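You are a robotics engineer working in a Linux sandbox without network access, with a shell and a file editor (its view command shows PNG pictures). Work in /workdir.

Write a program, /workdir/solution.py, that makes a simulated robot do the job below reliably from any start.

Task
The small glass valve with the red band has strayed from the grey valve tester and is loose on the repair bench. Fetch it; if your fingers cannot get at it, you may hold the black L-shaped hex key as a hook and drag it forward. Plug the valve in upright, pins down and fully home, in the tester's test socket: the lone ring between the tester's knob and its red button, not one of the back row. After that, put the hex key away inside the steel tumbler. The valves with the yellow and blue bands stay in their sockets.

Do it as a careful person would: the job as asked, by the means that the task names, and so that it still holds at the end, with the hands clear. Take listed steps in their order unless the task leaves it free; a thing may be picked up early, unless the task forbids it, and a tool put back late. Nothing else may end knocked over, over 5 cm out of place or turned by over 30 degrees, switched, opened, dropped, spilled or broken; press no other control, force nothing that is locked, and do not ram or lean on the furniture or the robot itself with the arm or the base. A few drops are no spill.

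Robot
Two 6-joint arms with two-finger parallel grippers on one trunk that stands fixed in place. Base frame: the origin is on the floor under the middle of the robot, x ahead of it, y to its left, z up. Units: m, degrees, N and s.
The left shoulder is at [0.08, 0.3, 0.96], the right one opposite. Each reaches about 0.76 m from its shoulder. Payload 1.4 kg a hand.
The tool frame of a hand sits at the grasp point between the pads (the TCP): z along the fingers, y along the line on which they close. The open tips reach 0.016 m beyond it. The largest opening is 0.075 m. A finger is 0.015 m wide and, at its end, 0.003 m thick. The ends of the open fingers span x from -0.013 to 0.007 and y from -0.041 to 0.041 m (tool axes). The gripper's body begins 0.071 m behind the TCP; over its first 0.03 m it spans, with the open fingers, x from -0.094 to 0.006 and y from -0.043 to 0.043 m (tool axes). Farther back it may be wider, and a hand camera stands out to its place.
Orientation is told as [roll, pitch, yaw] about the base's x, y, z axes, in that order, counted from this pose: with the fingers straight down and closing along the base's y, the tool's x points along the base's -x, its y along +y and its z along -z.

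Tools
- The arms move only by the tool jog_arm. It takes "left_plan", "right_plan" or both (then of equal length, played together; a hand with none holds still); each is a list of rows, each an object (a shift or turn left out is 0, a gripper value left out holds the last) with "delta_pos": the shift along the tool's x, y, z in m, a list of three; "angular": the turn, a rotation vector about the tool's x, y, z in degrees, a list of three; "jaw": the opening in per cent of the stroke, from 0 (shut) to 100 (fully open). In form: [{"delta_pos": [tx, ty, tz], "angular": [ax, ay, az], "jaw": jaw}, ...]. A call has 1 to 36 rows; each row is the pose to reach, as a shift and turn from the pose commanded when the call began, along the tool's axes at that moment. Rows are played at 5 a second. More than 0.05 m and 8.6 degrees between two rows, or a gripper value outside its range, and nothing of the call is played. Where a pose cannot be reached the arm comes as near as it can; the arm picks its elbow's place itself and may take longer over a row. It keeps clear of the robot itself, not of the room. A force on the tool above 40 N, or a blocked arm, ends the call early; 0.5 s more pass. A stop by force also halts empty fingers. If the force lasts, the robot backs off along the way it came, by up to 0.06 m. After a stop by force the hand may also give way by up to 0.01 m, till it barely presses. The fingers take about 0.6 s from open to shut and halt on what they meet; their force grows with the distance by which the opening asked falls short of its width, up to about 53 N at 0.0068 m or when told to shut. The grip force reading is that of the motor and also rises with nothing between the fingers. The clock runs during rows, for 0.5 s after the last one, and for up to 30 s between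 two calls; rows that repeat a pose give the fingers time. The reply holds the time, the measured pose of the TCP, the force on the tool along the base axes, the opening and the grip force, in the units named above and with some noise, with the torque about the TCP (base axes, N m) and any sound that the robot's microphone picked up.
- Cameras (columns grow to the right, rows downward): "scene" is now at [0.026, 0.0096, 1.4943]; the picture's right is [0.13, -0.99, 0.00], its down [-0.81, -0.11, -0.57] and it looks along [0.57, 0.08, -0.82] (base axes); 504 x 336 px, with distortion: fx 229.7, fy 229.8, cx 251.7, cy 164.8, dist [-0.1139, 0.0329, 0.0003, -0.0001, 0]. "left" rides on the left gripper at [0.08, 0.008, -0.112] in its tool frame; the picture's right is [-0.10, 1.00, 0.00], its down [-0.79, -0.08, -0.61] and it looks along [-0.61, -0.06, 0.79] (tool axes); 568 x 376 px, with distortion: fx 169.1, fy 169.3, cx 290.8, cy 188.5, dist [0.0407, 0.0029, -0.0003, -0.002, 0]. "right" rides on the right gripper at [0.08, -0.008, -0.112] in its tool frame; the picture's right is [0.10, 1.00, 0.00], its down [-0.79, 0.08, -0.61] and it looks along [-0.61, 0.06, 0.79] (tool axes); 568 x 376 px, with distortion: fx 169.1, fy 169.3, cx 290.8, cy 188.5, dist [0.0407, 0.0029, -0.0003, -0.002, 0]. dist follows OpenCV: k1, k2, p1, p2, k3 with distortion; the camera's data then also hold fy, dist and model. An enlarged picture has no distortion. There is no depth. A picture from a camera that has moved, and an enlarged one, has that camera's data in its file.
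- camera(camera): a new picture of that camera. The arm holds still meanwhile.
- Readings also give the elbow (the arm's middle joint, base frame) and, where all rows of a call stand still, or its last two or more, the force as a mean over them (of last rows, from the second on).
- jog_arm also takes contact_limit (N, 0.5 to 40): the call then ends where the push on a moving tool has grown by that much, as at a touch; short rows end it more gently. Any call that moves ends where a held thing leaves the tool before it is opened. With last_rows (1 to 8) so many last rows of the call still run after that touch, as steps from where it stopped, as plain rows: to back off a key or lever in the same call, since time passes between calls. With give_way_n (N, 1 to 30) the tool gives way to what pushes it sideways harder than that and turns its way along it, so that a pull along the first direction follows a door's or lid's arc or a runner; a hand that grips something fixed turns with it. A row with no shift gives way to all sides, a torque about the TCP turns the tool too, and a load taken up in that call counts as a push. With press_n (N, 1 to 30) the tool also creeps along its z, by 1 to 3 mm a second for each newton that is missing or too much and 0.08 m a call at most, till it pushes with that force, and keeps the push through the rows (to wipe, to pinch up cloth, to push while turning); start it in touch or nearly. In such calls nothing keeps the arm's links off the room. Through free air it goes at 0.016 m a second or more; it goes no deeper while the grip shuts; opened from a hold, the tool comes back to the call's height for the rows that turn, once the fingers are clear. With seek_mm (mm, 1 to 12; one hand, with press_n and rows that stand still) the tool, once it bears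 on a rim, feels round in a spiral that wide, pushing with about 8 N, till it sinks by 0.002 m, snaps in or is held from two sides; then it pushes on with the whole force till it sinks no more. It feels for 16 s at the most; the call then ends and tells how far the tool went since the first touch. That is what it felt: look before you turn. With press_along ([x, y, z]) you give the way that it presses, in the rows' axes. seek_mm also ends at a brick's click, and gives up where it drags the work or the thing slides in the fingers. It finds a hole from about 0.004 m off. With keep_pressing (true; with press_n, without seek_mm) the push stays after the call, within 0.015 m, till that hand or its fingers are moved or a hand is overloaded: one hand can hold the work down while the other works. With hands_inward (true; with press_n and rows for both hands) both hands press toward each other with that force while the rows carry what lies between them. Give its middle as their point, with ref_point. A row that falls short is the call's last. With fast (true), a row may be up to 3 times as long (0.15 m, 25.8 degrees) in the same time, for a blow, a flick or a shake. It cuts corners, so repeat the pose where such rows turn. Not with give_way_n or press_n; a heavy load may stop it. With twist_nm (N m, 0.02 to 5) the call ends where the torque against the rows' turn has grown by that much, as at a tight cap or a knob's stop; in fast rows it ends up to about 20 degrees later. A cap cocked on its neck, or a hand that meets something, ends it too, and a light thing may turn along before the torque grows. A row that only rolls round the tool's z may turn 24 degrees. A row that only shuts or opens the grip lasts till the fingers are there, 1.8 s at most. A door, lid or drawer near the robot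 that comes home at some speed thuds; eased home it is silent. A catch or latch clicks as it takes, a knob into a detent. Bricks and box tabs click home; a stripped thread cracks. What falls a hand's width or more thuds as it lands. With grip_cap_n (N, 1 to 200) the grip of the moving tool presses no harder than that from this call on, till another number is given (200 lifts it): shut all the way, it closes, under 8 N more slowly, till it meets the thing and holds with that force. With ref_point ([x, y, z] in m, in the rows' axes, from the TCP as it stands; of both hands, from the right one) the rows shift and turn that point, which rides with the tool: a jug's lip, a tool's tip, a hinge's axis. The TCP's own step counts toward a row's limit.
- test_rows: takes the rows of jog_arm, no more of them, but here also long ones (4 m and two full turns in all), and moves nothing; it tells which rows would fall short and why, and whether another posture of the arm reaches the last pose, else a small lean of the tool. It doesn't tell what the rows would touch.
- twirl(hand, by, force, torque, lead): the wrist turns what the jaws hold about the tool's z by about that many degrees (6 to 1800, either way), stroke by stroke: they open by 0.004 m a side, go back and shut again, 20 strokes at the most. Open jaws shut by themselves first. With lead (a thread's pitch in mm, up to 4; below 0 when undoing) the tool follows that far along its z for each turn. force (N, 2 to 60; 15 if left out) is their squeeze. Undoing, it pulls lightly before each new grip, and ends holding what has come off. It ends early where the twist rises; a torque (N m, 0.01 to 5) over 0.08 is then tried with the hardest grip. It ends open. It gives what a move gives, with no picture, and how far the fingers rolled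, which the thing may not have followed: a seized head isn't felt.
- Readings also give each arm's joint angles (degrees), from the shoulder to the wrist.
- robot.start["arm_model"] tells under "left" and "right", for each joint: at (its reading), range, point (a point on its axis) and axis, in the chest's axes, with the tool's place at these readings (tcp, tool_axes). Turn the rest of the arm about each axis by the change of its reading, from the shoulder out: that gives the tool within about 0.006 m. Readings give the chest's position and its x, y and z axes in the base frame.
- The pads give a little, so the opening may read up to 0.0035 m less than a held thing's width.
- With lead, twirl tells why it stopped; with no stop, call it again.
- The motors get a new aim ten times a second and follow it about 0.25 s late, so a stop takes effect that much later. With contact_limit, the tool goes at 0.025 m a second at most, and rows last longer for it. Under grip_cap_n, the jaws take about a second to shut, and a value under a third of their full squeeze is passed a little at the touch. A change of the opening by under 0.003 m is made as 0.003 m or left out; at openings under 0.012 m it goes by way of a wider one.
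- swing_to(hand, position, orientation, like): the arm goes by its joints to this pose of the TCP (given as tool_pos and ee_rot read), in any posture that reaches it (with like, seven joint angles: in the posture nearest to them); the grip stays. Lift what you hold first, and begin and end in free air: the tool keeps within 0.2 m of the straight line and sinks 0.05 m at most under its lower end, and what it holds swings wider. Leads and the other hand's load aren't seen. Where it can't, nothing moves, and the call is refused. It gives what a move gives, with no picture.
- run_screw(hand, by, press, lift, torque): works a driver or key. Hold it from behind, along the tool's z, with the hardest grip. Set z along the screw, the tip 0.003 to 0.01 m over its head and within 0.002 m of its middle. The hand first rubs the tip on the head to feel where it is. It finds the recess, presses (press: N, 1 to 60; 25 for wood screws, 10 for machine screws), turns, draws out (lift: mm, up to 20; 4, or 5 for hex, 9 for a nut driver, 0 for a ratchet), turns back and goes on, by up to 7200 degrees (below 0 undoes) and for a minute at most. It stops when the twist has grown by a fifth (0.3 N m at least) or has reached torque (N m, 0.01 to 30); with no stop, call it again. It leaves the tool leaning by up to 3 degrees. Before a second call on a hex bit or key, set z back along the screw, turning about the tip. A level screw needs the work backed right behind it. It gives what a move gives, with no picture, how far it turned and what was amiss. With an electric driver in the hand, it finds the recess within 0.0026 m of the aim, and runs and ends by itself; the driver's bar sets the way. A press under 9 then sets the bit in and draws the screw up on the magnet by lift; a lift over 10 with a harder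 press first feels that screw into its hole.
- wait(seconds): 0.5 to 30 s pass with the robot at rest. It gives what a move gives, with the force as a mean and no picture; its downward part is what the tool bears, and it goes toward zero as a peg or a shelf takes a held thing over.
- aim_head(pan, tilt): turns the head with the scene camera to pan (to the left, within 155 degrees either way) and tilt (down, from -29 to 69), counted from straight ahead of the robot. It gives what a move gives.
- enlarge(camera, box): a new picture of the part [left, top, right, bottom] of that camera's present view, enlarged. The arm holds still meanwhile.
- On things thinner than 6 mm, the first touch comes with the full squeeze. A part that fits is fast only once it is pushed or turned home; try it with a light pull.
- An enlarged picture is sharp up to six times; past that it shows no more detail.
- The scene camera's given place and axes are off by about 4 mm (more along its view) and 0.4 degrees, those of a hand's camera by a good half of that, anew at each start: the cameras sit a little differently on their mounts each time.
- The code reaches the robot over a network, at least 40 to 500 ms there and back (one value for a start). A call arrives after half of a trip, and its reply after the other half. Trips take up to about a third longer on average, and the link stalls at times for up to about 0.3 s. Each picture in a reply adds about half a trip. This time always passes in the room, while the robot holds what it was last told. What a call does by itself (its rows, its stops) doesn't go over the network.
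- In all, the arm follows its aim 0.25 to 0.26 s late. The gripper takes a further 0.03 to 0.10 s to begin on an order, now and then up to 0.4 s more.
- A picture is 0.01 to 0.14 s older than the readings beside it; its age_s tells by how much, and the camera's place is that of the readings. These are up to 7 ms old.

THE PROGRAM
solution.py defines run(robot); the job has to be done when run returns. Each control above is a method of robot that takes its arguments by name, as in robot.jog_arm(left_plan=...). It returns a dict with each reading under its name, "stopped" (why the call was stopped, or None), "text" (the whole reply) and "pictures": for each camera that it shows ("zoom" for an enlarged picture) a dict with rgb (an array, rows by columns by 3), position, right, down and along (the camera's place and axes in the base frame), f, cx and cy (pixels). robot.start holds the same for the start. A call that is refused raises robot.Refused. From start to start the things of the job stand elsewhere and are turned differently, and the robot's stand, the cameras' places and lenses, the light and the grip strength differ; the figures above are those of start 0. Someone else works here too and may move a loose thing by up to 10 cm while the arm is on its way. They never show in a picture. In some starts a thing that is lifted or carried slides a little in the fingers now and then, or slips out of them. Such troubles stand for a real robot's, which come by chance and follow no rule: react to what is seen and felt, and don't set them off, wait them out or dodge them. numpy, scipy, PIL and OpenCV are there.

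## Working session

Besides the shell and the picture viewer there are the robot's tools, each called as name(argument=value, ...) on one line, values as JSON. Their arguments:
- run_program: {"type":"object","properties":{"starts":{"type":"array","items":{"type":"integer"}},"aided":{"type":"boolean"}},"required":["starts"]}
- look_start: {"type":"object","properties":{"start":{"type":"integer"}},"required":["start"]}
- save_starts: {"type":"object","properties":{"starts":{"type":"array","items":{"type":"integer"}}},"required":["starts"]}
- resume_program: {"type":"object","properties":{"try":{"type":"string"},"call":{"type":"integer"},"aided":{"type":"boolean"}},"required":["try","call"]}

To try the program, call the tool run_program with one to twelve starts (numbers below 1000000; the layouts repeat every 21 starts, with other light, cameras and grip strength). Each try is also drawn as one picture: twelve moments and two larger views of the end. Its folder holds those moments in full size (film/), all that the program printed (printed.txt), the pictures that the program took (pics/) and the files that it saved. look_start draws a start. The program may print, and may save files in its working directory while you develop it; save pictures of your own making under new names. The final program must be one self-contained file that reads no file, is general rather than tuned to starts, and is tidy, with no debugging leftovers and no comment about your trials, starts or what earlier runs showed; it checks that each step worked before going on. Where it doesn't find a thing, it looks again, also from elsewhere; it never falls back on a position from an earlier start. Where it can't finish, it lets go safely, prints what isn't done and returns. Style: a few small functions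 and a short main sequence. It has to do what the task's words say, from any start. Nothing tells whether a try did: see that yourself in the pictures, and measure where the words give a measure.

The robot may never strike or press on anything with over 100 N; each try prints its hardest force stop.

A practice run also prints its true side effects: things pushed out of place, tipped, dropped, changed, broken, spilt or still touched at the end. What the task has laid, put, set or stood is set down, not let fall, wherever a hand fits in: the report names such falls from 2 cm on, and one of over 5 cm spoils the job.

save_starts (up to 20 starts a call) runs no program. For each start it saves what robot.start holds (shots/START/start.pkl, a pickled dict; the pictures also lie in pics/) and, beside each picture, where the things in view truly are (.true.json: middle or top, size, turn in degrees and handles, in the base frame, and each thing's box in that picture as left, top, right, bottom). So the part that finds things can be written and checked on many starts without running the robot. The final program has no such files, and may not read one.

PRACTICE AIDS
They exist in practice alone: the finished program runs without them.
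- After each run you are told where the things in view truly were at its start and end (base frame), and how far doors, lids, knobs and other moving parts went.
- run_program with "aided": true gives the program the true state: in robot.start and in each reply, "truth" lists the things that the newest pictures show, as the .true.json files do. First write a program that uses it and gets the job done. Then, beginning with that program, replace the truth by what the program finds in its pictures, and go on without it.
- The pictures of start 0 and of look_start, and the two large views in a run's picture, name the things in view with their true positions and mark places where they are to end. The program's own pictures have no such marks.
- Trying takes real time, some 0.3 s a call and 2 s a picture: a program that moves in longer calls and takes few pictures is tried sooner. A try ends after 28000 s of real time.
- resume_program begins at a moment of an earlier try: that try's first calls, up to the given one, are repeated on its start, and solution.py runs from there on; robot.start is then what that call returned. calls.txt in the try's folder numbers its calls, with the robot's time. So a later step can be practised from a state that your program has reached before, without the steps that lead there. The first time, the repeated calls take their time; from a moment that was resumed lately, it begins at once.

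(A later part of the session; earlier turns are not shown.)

View /workdir/dev/m0.png

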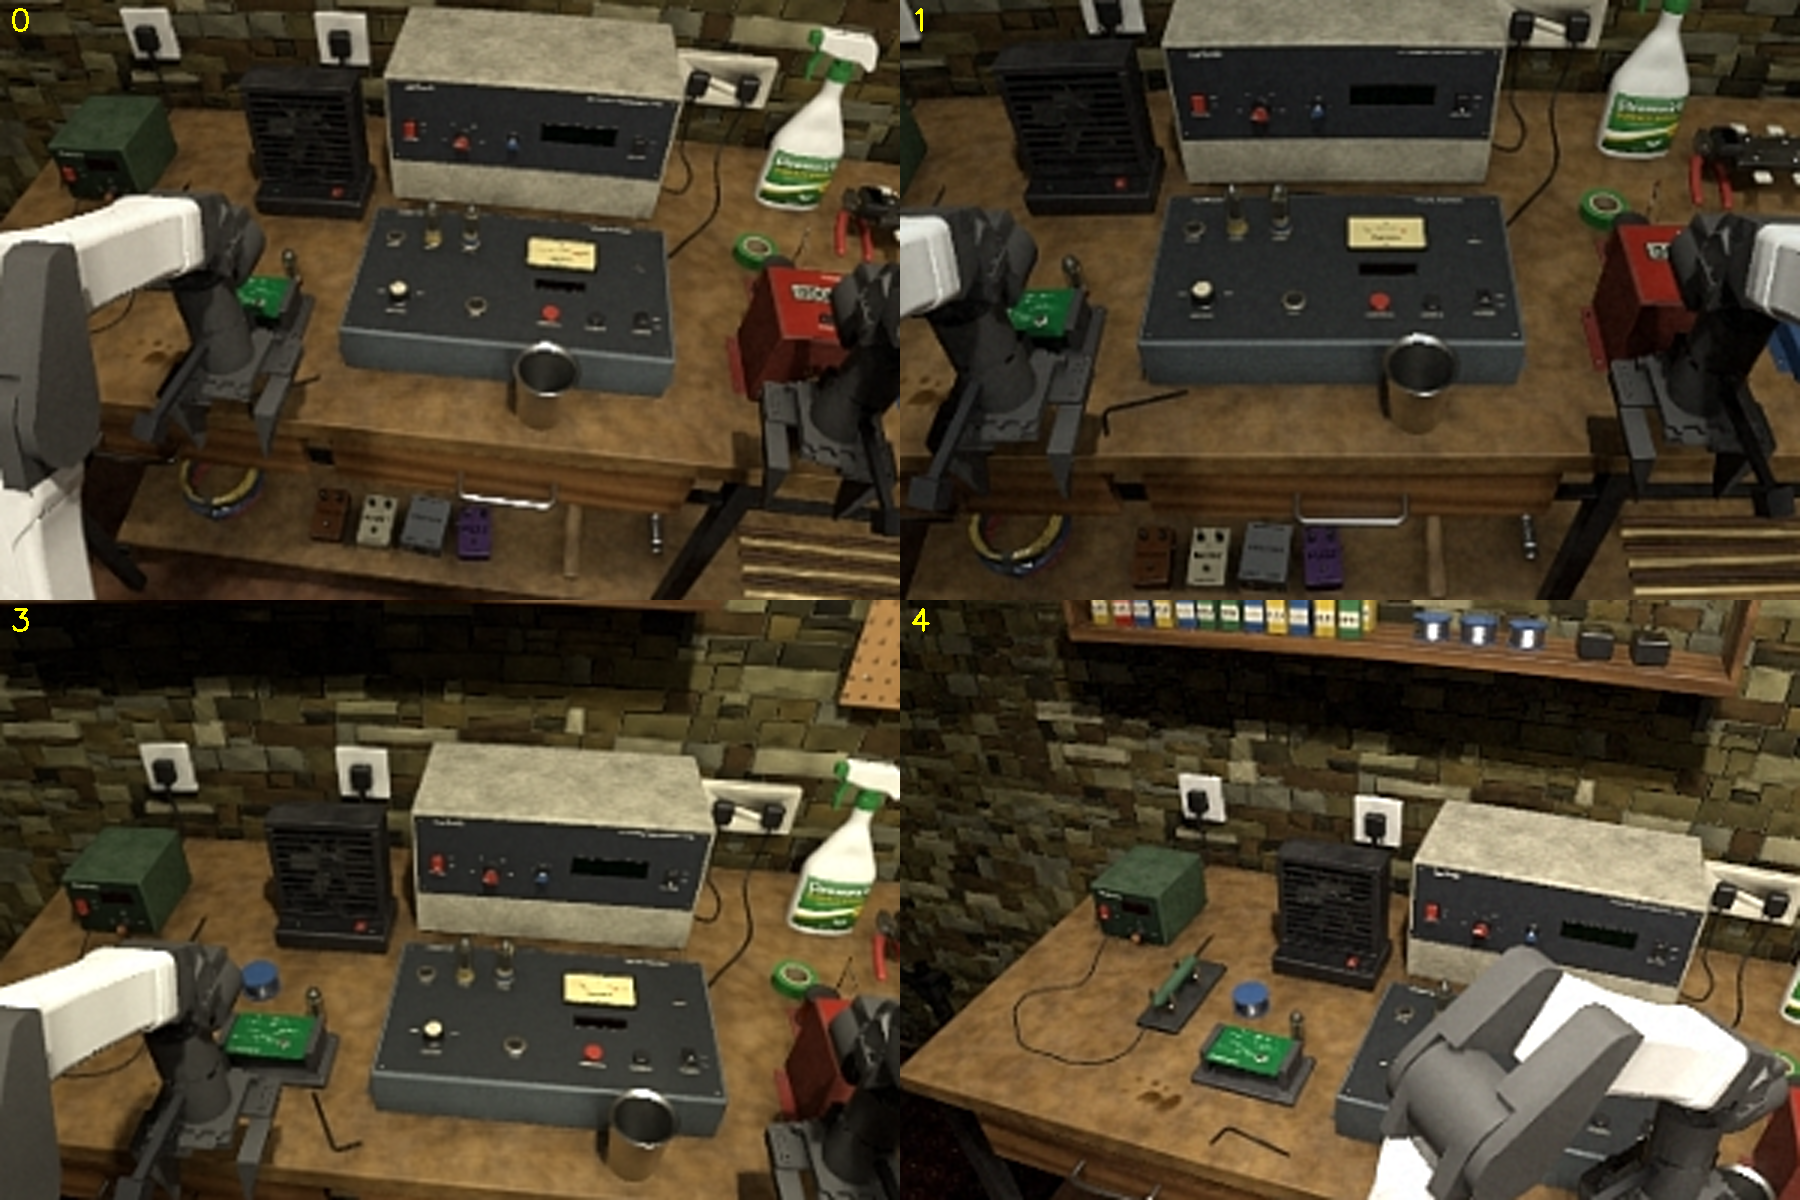

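View /workdir/dev/m1.png

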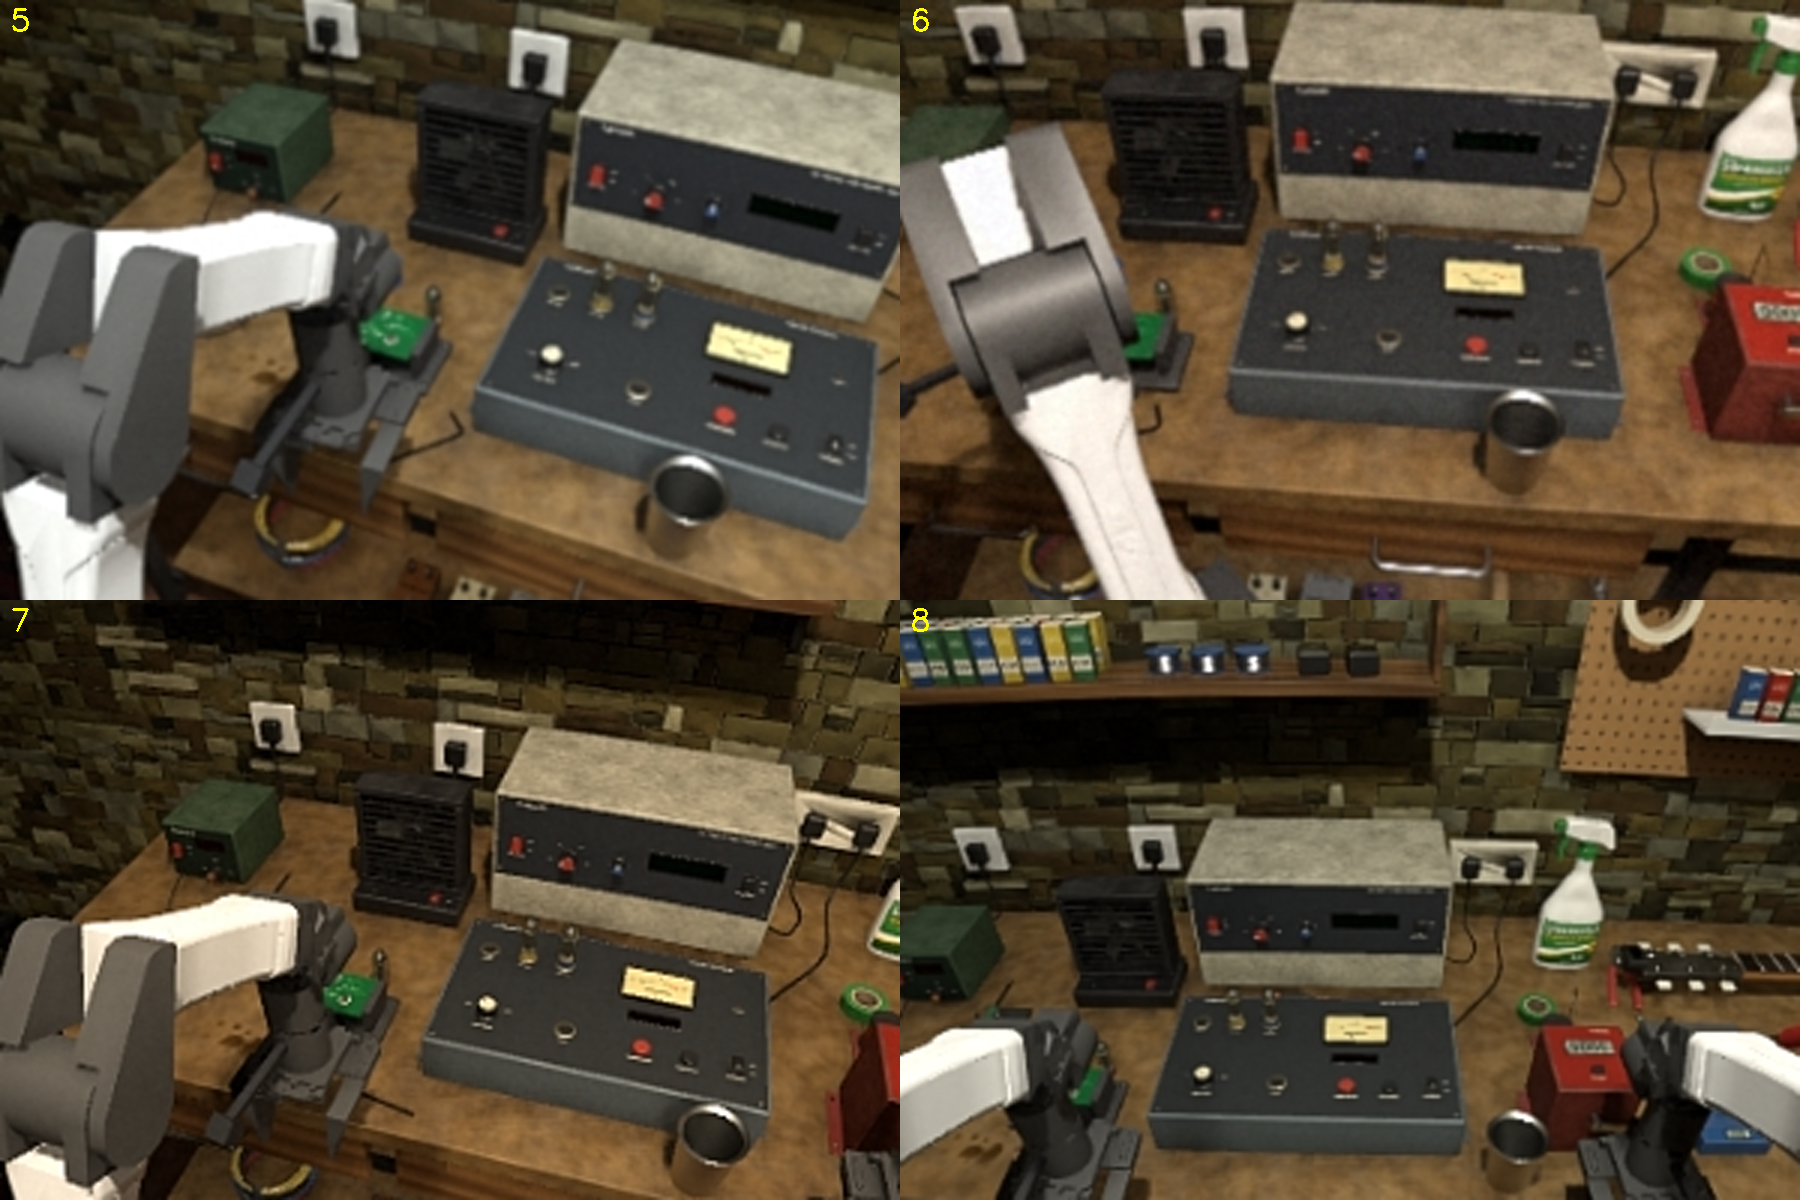

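View /workdir/dev/m2.png

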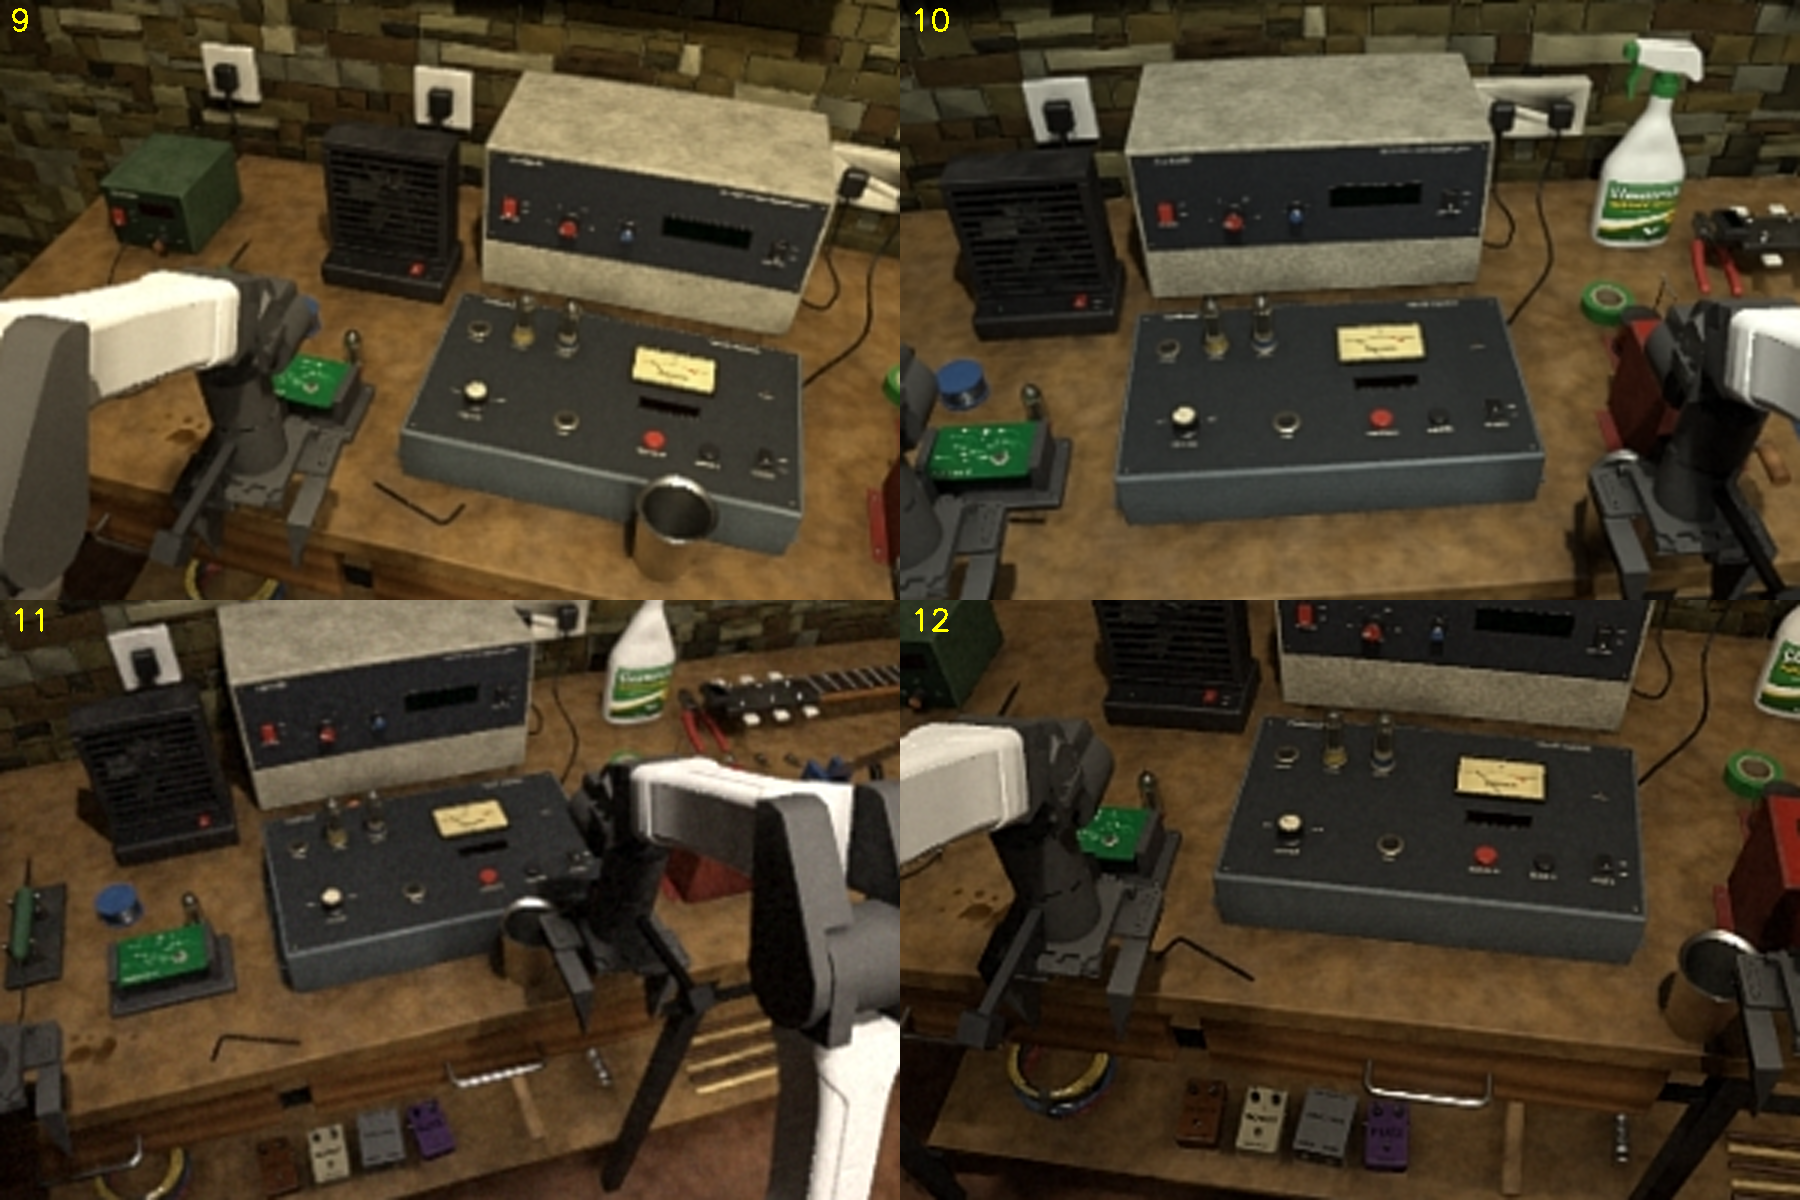

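View /workdir/dev/m5.png

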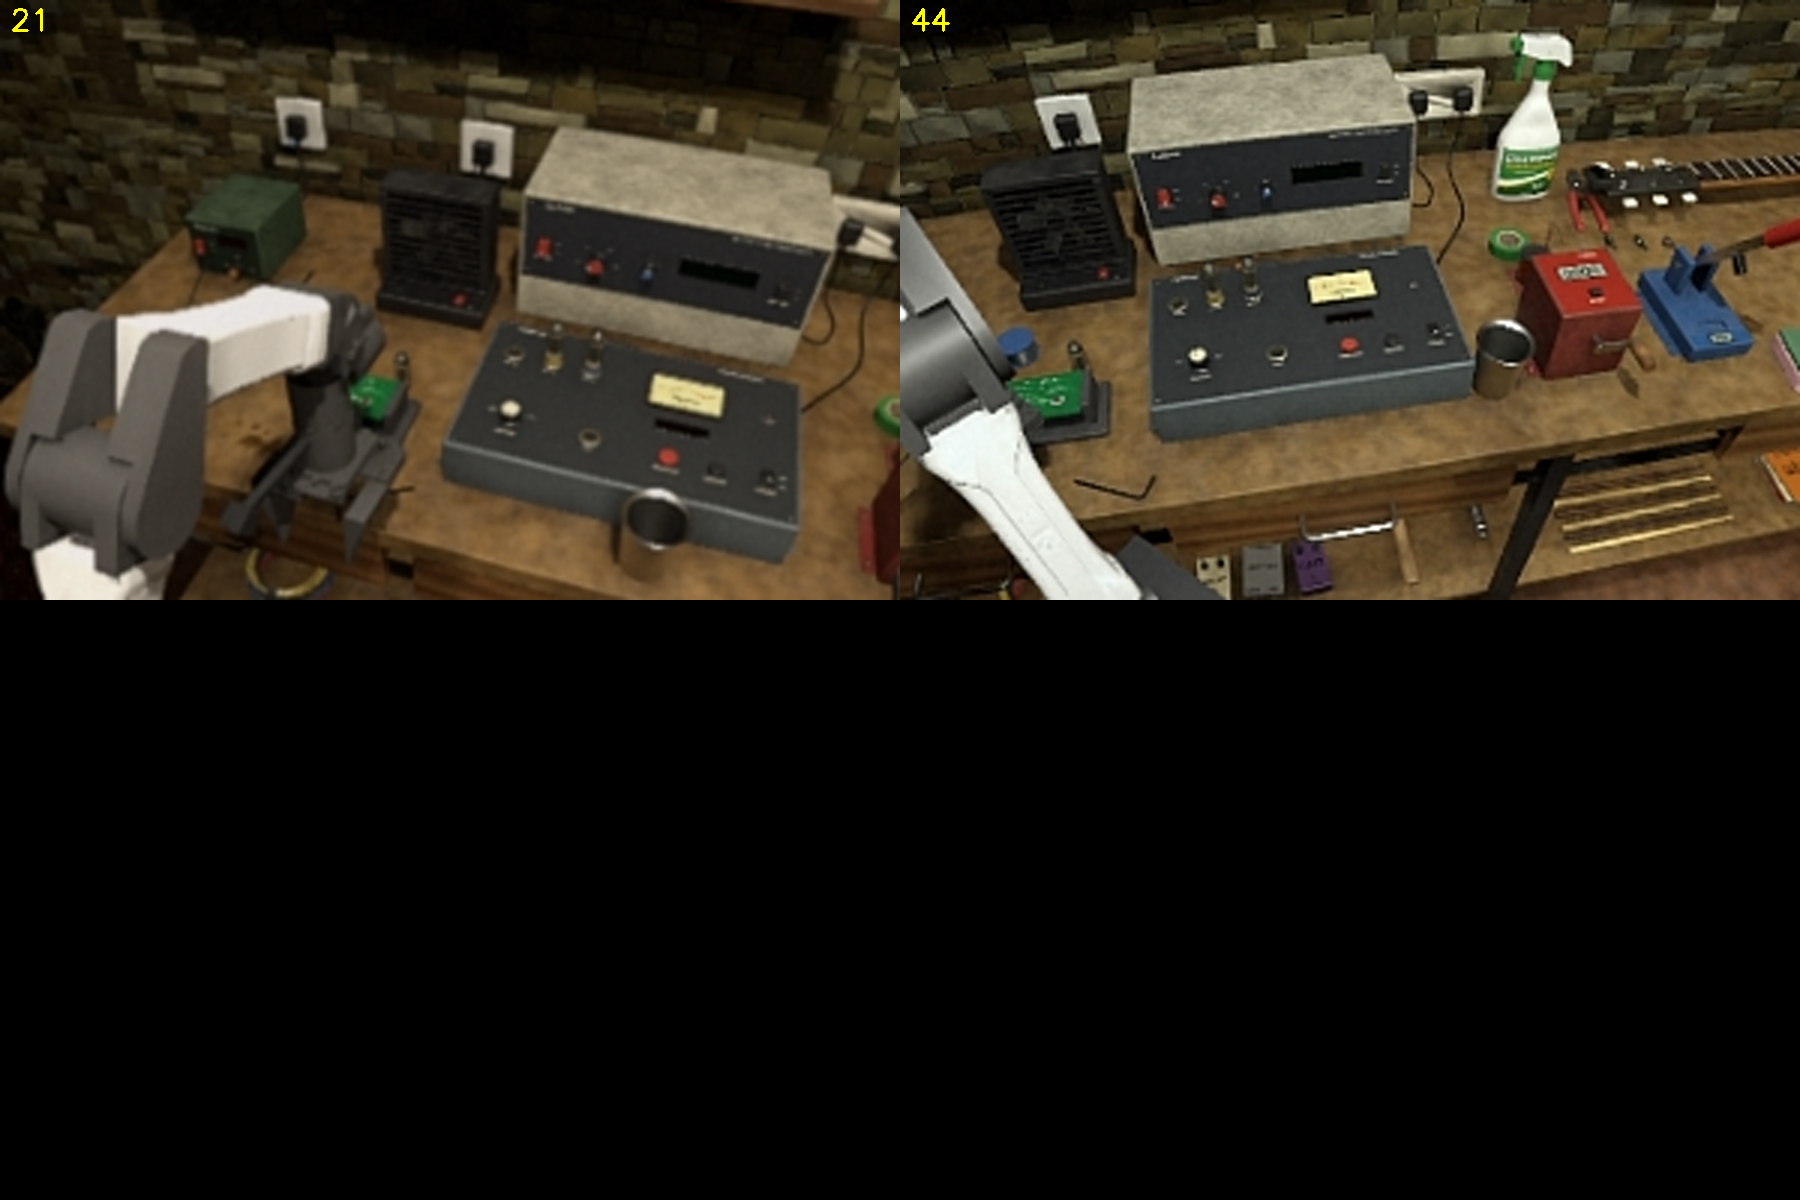

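look_start(start=44)

```text
t: 0.0
left_tool_pos: [0.0862, 0.6418, 0.8823]
left_ee_rot: [-0.6, 0.5, 0.2]
left_ft_force: [-0.1, -0.5, -0.1]
left_wrist_torque: [0.03, 0.02, 0.0]
left_gripper_width: 0.075
left_grip_force: 0.0
left_joint angles: [-78.2, 20.9, 0.0, 102.4, 57.4, 90.4, -78.1]
left_elbow: [0.083, 0.412, 1.2069]
right_tool_pos: [0.3975, -0.3002, 0.8843]
right_ee_rot: [0.3, -0.1, 0.2]
right_ft_force: [-0.4, 0.5, -0.5]
right_wrist_torque: [0.03, -0.02, 0.02]
right_gripper_width: 0.075
right_grip_force: 0.1
right_joint angles: [-0.1, 26.8, 0.0, 93.3, 59.9, 89.7, -0.3]
right_elbow: [0.1988, -0.3, 1.196]
chest position: [-0.0, 0.0001, 0.96]
chest axes: [[1.0, 0.0, 0.0], [0.0, 1.0, 0.0], [0.0, 0.0, 1.0]]
head pan, tilt: [34.2, 53.2]
pictures: runs/003_start44/pics/000_scene.png, runs/003_start44/pics/000_right.png, runs/003_start44/pics/000_left.png
```

```bash
cd /workdir; cat > dev/lib.py <<'E'
import numpy as np, cv2, pickle, json
from scipy.spatial.transform import Rotation as Rot
R0=np.diag([-1.,1,-1])
def rot_of(rpy): return Rot.from_euler('xyz',rpy,degrees=True).as_matrix()@R0
def rpy_of(R): return Rot.from_matrix(R@R0.T).as_euler('xyz',degrees=True)
def aim(yaw,pitch,roll=0):
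    "tool pointing at heading yaw, leaned pitch from straight down"
    return Rot.from_euler('ZY',[yaw,-pitch],degrees=True).as_matrix()@R0@Rot.from_euler('z',roll,degrees=True).as_matrix()
def K_of(p): return np.array([[p['f'],0,p['cx']],[0,p.get('fy',p['f']),p['cy']],[0,0,1.]])
def camR(p):
    M=np.array([p['right'],p['down'],p['along']],float).T
    u,_,v=np.linalg.svd(M); return u@v
def proj(p,X):
    X=np.atleast_2d(np.array(X,float)); Y=(X-p['position'])@camR(p)
    d=np.array(p.get('dist',np.zeros(5)),float)
    return cv2.projectPoints(Y,np.zeros(3),np.zeros(3),K_of(p),d)[0][:,0]
def ray(p,uv):
    uv=np.atleast_2d(np.array(uv,float))
    d=np.array(p.get('dist',np.zeros(5)),float)
    n=cv2.undistortPoints(uv[:,None],K_of(p),d)[:,0]
    return np.c_[n,np.ones(len(n))]@camR(p).T
def onz(p,uv,z):
    r=ray(p,uv); return p['position']+r*((z-p['position'][2])/r[:,2])[:,None]
class Kin:
    def __init__(s,st,side):
        m=st['arm_model'][side]; s.at=np.array(m['at']); s.rng=np.array(m['range'])
        s.pt=np.array(m['point'])+np.array(st['chest position']); s.ax=np.array(m['axis'])
        s.tcp=np.array(m['tcp'])+np.array(st['chest position']); s.R=np.array(m['tool_axes']).T
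        u,_,v=np.linalg.svd(s.R); s.R=u@v
        s.idx=[0,1,3,4,5,6]
    def fk(s,q,jac=False):
        R=np.eye(3);t=np.zeros(3);P=[];A=[]
        for i in s.idx:
            a=s.ax[i]/np.linalg.norm(s.ax[i])
            P.append(R@s.pt[i]+t);A.append(R@a)
            Ri=cv2.Rodrigues(a*np.radians(q[i]-s.at[i]))[0]
            t=t+R@(s.pt[i]-Ri@s.pt[i]);R=R@Ri
        p=R@s.tcp+t;Rt=R@s.R
        if jac:
            A=np.array(A);P=np.array(P)
            return p,Rt,np.vstack([np.cross(A,p-P).T,A.T]),P
        return p,Rt
    def ik(s,p,R,q0=None,n=60):
        q=np.array(s.at if q0 is None else q0,float)
        for _ in range(n):
            pp,RR,J,_=s.fk(q,True)
            e=np.r_[p-pp,0.2*cv2.Rodrigues(R@RR.T)[0].ravel()]
            if np.linalg.norm(e)<2e-4: break
            J=J.copy();J[3:]*=0.2
            d=np.degrees(J.T@np.linalg.solve(J@J.T+1e-4*np.eye(6),e))
            d*=min(1,15/np.abs(d).max())
            q[s.idx]+=d;q=np.clip(q,s.rng[:,0],s.rng[:,1])
        return q,np.linalg.norm(e)
E
cat > solution.py <<'E'
import sys,pickle
sys.path.insert(0,'/workdir/dev')
exec(open('/workdir/dev/lib.py').read())
def run(robot):
    st=robot.start; log=[]
    def zoom(cam,p,X,k=6):
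        h,w=p['rgb'].shape[:2]; u,v=proj(p,X)[0]
        r=robot.enlarge(camera=cam,box=[float(u-w/2/k),float(v-h/2/k),float(u+w/2/k),float(v+h/2/k)])
        print(r['text']); print({a:(b if a!='rgb' else b.shape) for a,b in r['pictures']['zoom'].items()})
        log.append(r); return r
    sc=st['pictures']['scene']
    print(st['truth'] if 'truth' in st else None)
    r=robot.swing_to(hand='left',position=[0.55,0.32,1.0],orientation=list(rpy_of(aim(0,30))))
    print(r['text'],r['pictures'].keys())
    r=robot.camera(camera='left'); log.append(r); print(r['text'],r['pictures'].keys())
    zoom('left',r['pictures']['left'],[0.7,0.32,0.853],4)
    zoom('scene',sc,[0.626,0.06,0.892])
    zoom('scene',sc,[0.74,0.13,0.9])
    r=robot.swing_to(hand='left',position=[0.58,0.1,1.0],orientation=list(rpy_of(aim(-20,30))))
    r=robot.camera(camera='left'); log.append(r); print(r['text'],r['pictures'].keys())
    p=r['pictures']['left']
    zoom('left',p,[0.626,0.06,0.892])
    zoom('left',p,[0.74,0.11,0.91])
    zoom('scene',sc,[0.68,0.35,0.85])
    r=robot.jog_arm(left_plan=[{'delta_pos':[0,0,-0.01]}]); print(r['text'],r['pictures'].keys())
    pickle.dump(log,open('log.pkl','wb'))
E
```

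```text
(no output)
```

run_program(starts=[0], aided=true)

```text
start 0: the program crashed; ended at 2 s after 6 calls; force stops 0; side effects: none; picture: runs/004_start0/film.png
truly, at the start (base frame, m): banded valve middle [0.7, 0.32, 0.853], turned 0.0 degrees; valve tester test socket middle [0.626, 0.06, 0.892], turned -90.0 degrees; hex key middle [0.509, 0.281, 0.822], turned 118.0 degrees; steel tumbler middle [0.524, -0.029, 0.864], turned 42.0 degrees; pickup winder crank middle [0.548, -0.37, 0.895], turned to 0.0 degrees (shut 0.0, open 360.0); heater voltage knob middle [0.626, 0.155, 0.899], turned to 0.0 degrees (shut 0.0, open 120.0); valve tester power switch middle [0.626, -0.14, 0.896], turned to -7.0 degrees (shut -7.0, open 7.0); shorts test button middle [0.621, -0.085, 0.894], slid to -0.0 (shut 0.0, open 0.003); pickup bobbin middle [0.716, -0.34, 0.895], turned to 0.0 degrees (shut 0.0, open 360.0); crimping lever middle [0.599, -0.55, 1.007], turned to -50.0 degrees (shut -50.0, open 3.0); emission test button middle [0.621, -0.03, 0.894], slid to -0.0 (shut 0.0, open 0.003); small parts drawer middle [0.636, 0.5, 0.716], slid to 0.0 (shut 0.0, open 0.3); banded valve middle [0.741, 0.13, 0.918], turned -90.0 degrees; solder reel middle [0.766, 0.42, 0.834], turned 0.0 degrees; waxing sponge middle [0.536, -0.67, 0.836]; banded valve middle [0.741, 0.08, 0.918], turned -90.0 degrees
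truly, at the end (base frame, m): banded valve middle [0.7, 0.32, 0.853], turned 0.0 degrees; valve tester test socket middle [0.626, 0.06, 0.892], turned -90.0 degrees; hex key middle [0.509, 0.281, 0.822], turned 118.0 degrees; steel tumbler middle [0.524, -0.029, 0.864], turned 42.0 degrees; pickup winder crank middle [0.548, -0.37, 0.895], turned to 0.0 degrees (shut 0.0, open 360.0); heater voltage knob middle [0.626, 0.155, 0.899], turned to 0.0 degrees (shut 0.0, open 120.0); banded valve middle [0.741, 0.13, 0.918], turned -90.0 degrees; valve tester power switch middle [0.626, -0.14, 0.896], turned to -7.0 degrees (shut -7.0, open 7.0); solder reel middle [0.766, 0.42, 0.834], turned 0.0 degrees; shorts test button middle [0.621, -0.085, 0.894], slid to -0.0 (shut 0.0, open 0.003); banded valve middle [0.741, 0.08, 0.918], turned -90.0 degrees; soldering iron middle [0.781, 0.53, 0.863], turned -90.0 degrees; pickup bobbin middle [0.716, -0.34, 0.895], turned to 0.0 degrees (shut 0.0, open 360.0); soldering iron stand middle [0.756, 0.53, 0.846], turned -90.0 degrees; crimping lever middle [0.599, -0.55, 1.007], turned to -50.0 degrees (shut -50.0, open 3.0); small parts drawer middle [0.636, 0.5, 0.716], slid to 0.0 (shut 0.0, open 0.3)
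truly, parts that move: pickup winder crank turns from 0 (shut) to 360 (open) degrees: 0 at the start, 0 to 0 on the way, 0 at the end; heater voltage knob turns from 0 (shut) to 120 (open) degrees: 0 at the start, 0 to 0 on the way, 0 at the end; valve tester power switch turns from -7 (shut) to 7 (open) degrees: -7 at the start, -7 to -7 on the way, -7 at the end; shorts test button slides from 0 (shut) to 3 (open) mm: -0 at the start, -0 to -0 on the way, -0 at the end; pickup bobbin turns from 0 (shut) to 360 (open) degrees: 0 at the start, 0 to 0 on the way, 0 at the end; crimping lever turns from -50 (shut) to 3 (open) degrees: -50 at the start, -50 to -50 on the way, -50 at the end; emission test button slides from 0 (shut) to 3 (open) mm: -0 at the start, -0 to -0 on the way, -0 at the end; small parts drawer slides from 0 (shut) to 300 (open) mm: 0 at the start, 0 to 0 on the way, 0 at the end
575, -0.707, 0.849], [0.585, -0.648, 0.823]], 'top_z': 0.852}, {'name': 'banded valve', 'centre': [0.741, 0.08, 0.918], 'size': [0.021, 0.021, 0.066], 'yaw': -90.0, 'tilt': 0, 'foot_top_z': [0.885, 0.951]}]
t: 1.2
left_tool_pos: [0.5495, 0.3192, 1.002]
left_ee_rot: [0.1, -30.4, 0.1]
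left_ft_force: [-12.5, -1.2, -5.8]
left_wrist_torque: [0.06, -0.1, 0.03]
left_gripper_width: 0.075
left_grip_force: 0.1
left_joint angles: [-2.4, 31.6, 0.0, 61.6, 56.5, 89.0, -2.0]
left_elbow: [0.2179, 0.307, 1.185]
right_tool_pos: [0.3979, -0.3028, 0.8845]
right_ee_rot: [-0.3, -0.2, 0.1]
right_ft_force: [-0.5, -0.4, -0.6]
right_wrist_torque: [0.0, 0.02, 0.02]
right_gripper_width: 0.075
right_grip_force: 0.0
right_joint angles: [-0.3, 26.8, 0.0, 93.3, 59.7, 90.3, -0.3]
right_elbow: [0.1989, -0.301, 1.1958]
chest position: [0.0001, -0.0001, 0.9599]
chest axes: [[1.0, 0.0, 0.0], [0.0, 1.0, 0.0], [0.0, 0.0, 1.0]]
head pan, tilt: [7.6, 55.2] dict_keys([])
taken dict_keys(['left'])
4.03 times; it has an f, cx and cy of its own
{'position': array([0.4245, 0.3274, 1.0584]), 'right': array([0.0817, 0.9953, 0.0526]), 'down': array([ 0.3678, -0.0791,  0.9265]), 'along': array([ 0.9263, -0.0565, -0.3726]), 'f': 681.3, 'cx': 274.1, 'cy': 367.4, 'age_s': 0.021, 'rgb': (377, 568, 3)}
5.81 times; it has an f, cx and cy of its own
{'position': array([0.026 , 0.0096, 1.4943]), 'right': array([ 0.1329, -0.9911,  0.    ]), 'down': array([-0.8143, -0.1092, -0.5701]), 'along': array([ 0.5651,  0.0758, -0.8216]), 'f': 1334.4, 'cx': 203.7, 'cy': 408.4, 'age_s': 0.033, 'rgb': (332, 504, 3)}
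5.72 times; it has an f, cx and cy of its own
{'position': array([0.026 , 0.0096, 1.4943]), 'right': array([ 0.1329, -0.9911,  0.    ]), 'down': array([-0.8143, -0.1092, -0.5701]), 'along': array([ 0.5651,  0.0758, -0.8216]), 'f': 1313.3, 'cx': 288.3, 'cy': 541.6, 'age_s': 0.023, 'rgb': (332, 504, 3)}
Traceback (most recent call last):
  File "solution.py", line 19, in run
    r=robot.swing_to(hand='left',position=[0.58,0.1,1.0],orientation=list(rpy_of(aim(-20,30))))
Refused: it found no way there; nothing moved
```

```bash
cd /workdir; ls -R runs/004_start0; cat runs/004_start0/calls.txt; python3 - <<'E'
import cv2,glob,numpy as np
fs=sorted(glob.glob('/workdir/runs/004_start0/pics/*.png'))[3:]
print(fs)
ims=[cv2.resize(cv2.imread(f),(852,564),interpolation=cv2.INTER_CUBIC) for f in fs]
while len(ims)%2: ims.append(ims[0]*0)
cv2.imwrite('/workdir/dev/v.png',np.vstack([np.hstack(ims[k:k+2]) for k in range(0,len(ims),2)]))
E
```

```text
runs/004_start0:
calls.txt
film
film.png
pics
printed.txt
solution.py

runs/004_start0/film:
00_0s.png
01_0s.png
02_0s.png
03_0s.png
04_0s.png
05_0s.png
06_2s.png
07_2s.png
08_2s.png
09_2s.png
10_2s.png
11_2s.png

runs/004_start0/pics:
000_left.json
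000_left.png
000_right.json
000_right.png
000_scene.json
000_scene.png
002_left.json
002_left.png
003_zoom.json
003_zoom.png
004_zoom.json
004_zoom.png
005_zoom.json
005_zoom.png
1 1.2 s swing_to
2 1.3 s camera
3 1.5 s enlarge
4 1.7 s enlarge
5 1.9 s enlarge
['/workdir/runs/004_start0/pics/002_left.png', '/workdir/runs/004_start0/pics/003_zoom.png', '/workdir/runs/004_start0/pics/004_zoom.png', '/workdir/runs/004_start0/pics/005_zoom.png']
```

View /workdir/dev/v.png

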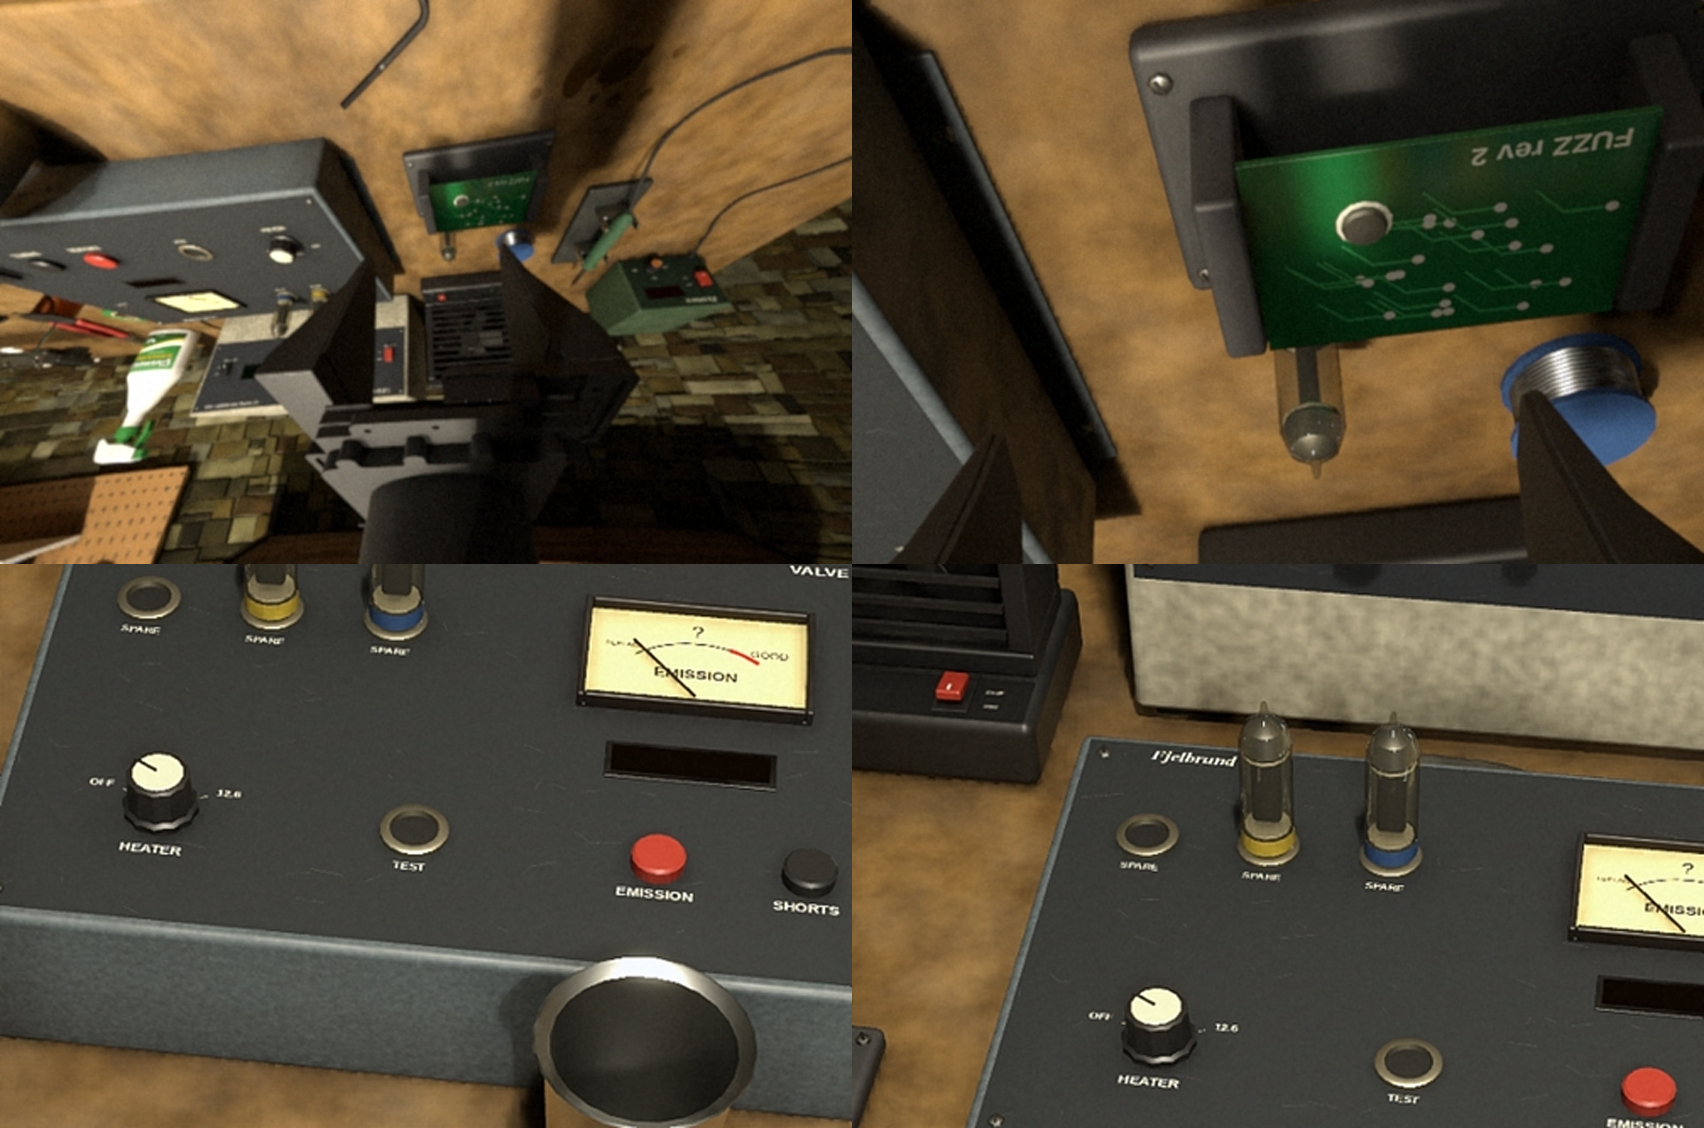

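View /workdir/runs/004_start0/film.png

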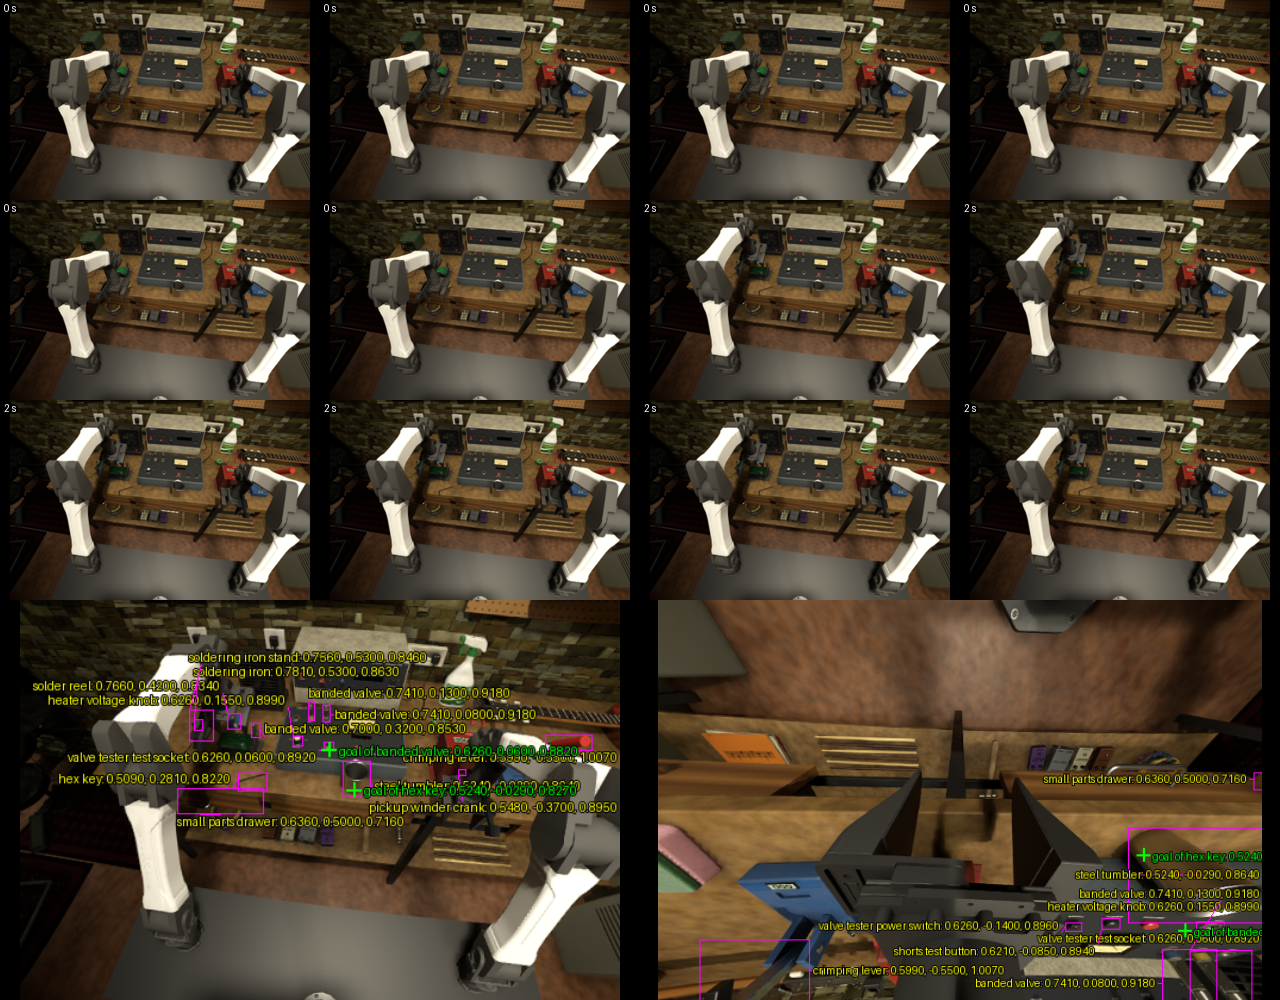

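```bash
cd /workdir; cat > dev/reach.py <<'E'
from lib import *
st=pickle.load(open('/workdir/shots/0/start.pkl','rb'))
K={s:Kin(st,s) for s in('left','right')}
def minp(side,P,dy=0):
    b=np.array([0.06,0.3 if side=='left' else -0.3]); yaw=np.degrees(np.arctan2(*(np.array(P[:2])-b)[::-1]))
    out=[]
    for p in range(0,100,2):
        q,e=K[side].ik(np.array(P),aim(yaw+dy,p))
        if e<1e-3 and q[3]>out.__len__()*0+2.5: out.append((p,q))
        if len(out)>4: break
    return (round(yaw),[(p,int(q[3])) for p,q in out]) if out else None
L={'y.37':((.7,.37),(.626,.11)),'y.32':((.7,.32),(.626,.06)),'y.27':((.7,.27),(.626,.01)),'y.22':((.7,.22),(.626,-.04)),'y.12':((.7,.12),(.626,-.14)),'4':((.269,.792),(.401,.555)),'6':((.304,.757),(.436,.52)),'2':((.304,.686),(.436,.45))}
for n,(v,s) in L.items():
    print(n)
    for side in K:
        print('  ',side,'valve',minp(side,[*v,.868]))
        print('  ',side,'sock ',minp(side,[*s,.95]))
E
cd dev; python3 reach.py
```

```text
y.37
   left valve (6, [(40, 13), (42, 32), (44, 41), (46, 48), (48, 53)])
   left sock  (-19, [(36, 18), (38, 34), (40, 43), (42, 50), (44, 55)])
   right valve None
   right sock  (36, [(60, 23), (62, 34), (64, 41), (66, 47), (68, 51)])
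y.32
   left valve (2, [(40, 25), (42, 37), (44, 44), (46, 50), (48, 55)])
   left sock  (-23, [(40, 21), (42, 35), (44, 43), (46, 50), (48, 55)])
   right valve None
   right sock  (32, [(54, 31), (56, 40), (58, 46), (60, 52), (62, 56)])
y.27
   left valve (-3, [(40, 24), (42, 36), (44, 44), (46, 50), (48, 55)])
   left sock  (-27, [(46, 32), (48, 41), (50, 48), (52, 53), (54, 58)])
   right valve None
   right sock  (29, [(48, 31), (50, 40), (52, 47), (54, 53), (56, 57)])
y.22
   left valve (-7, [(42, 31), (44, 40), (46, 47), (48, 52), (50, 57)])
   left sock  (-31, [(50, 18), (52, 34), (54, 42), (56, 48), (58, 53)])
   right valve None
   right sock  (25, [(42, 24), (44, 36), (46, 44), (48, 50), (50, 56)])
y.12
   left valve (-16, [(46, 25), (48, 36), (50, 44), (52, 49), (54, 54)])
   left sock  (-38, [(66, 29), (68, 37), (70, 43), (72, 48), (74, 51)])
   right valve (33, [(80, 13), (82, 24), (84, 29), (86, 32), (88, 33)])
   right sock  (16, [(34, 13), (36, 34), (38, 43), (40, 49), (42, 55)])
4
   left valve (67, [(16, 26), (18, 37), (20, 45), (22, 51), (24, 57)])
   left sock  (37, [(2, 43), (4, 49), (6, 54), (8, 58), (10, 62)])
   right valve None
   right sock  None
6
   left valve (62, [(12, 24), (14, 36), (16, 44), (18, 50), (20, 56)])
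   left sock  (30, [(4, 42), (6, 48), (8, 53), (10, 57), (12, 62)])
   right valve None
   right sock  None
2
   left valve (58, [(0, 39), (2, 46), (4, 52), (6, 57), (8, 61)])
   left sock  (22, [(0, 52), (2, 57), (4, 60), (6, 64), (8, 68)])
   right valve None
   right sock  None
```

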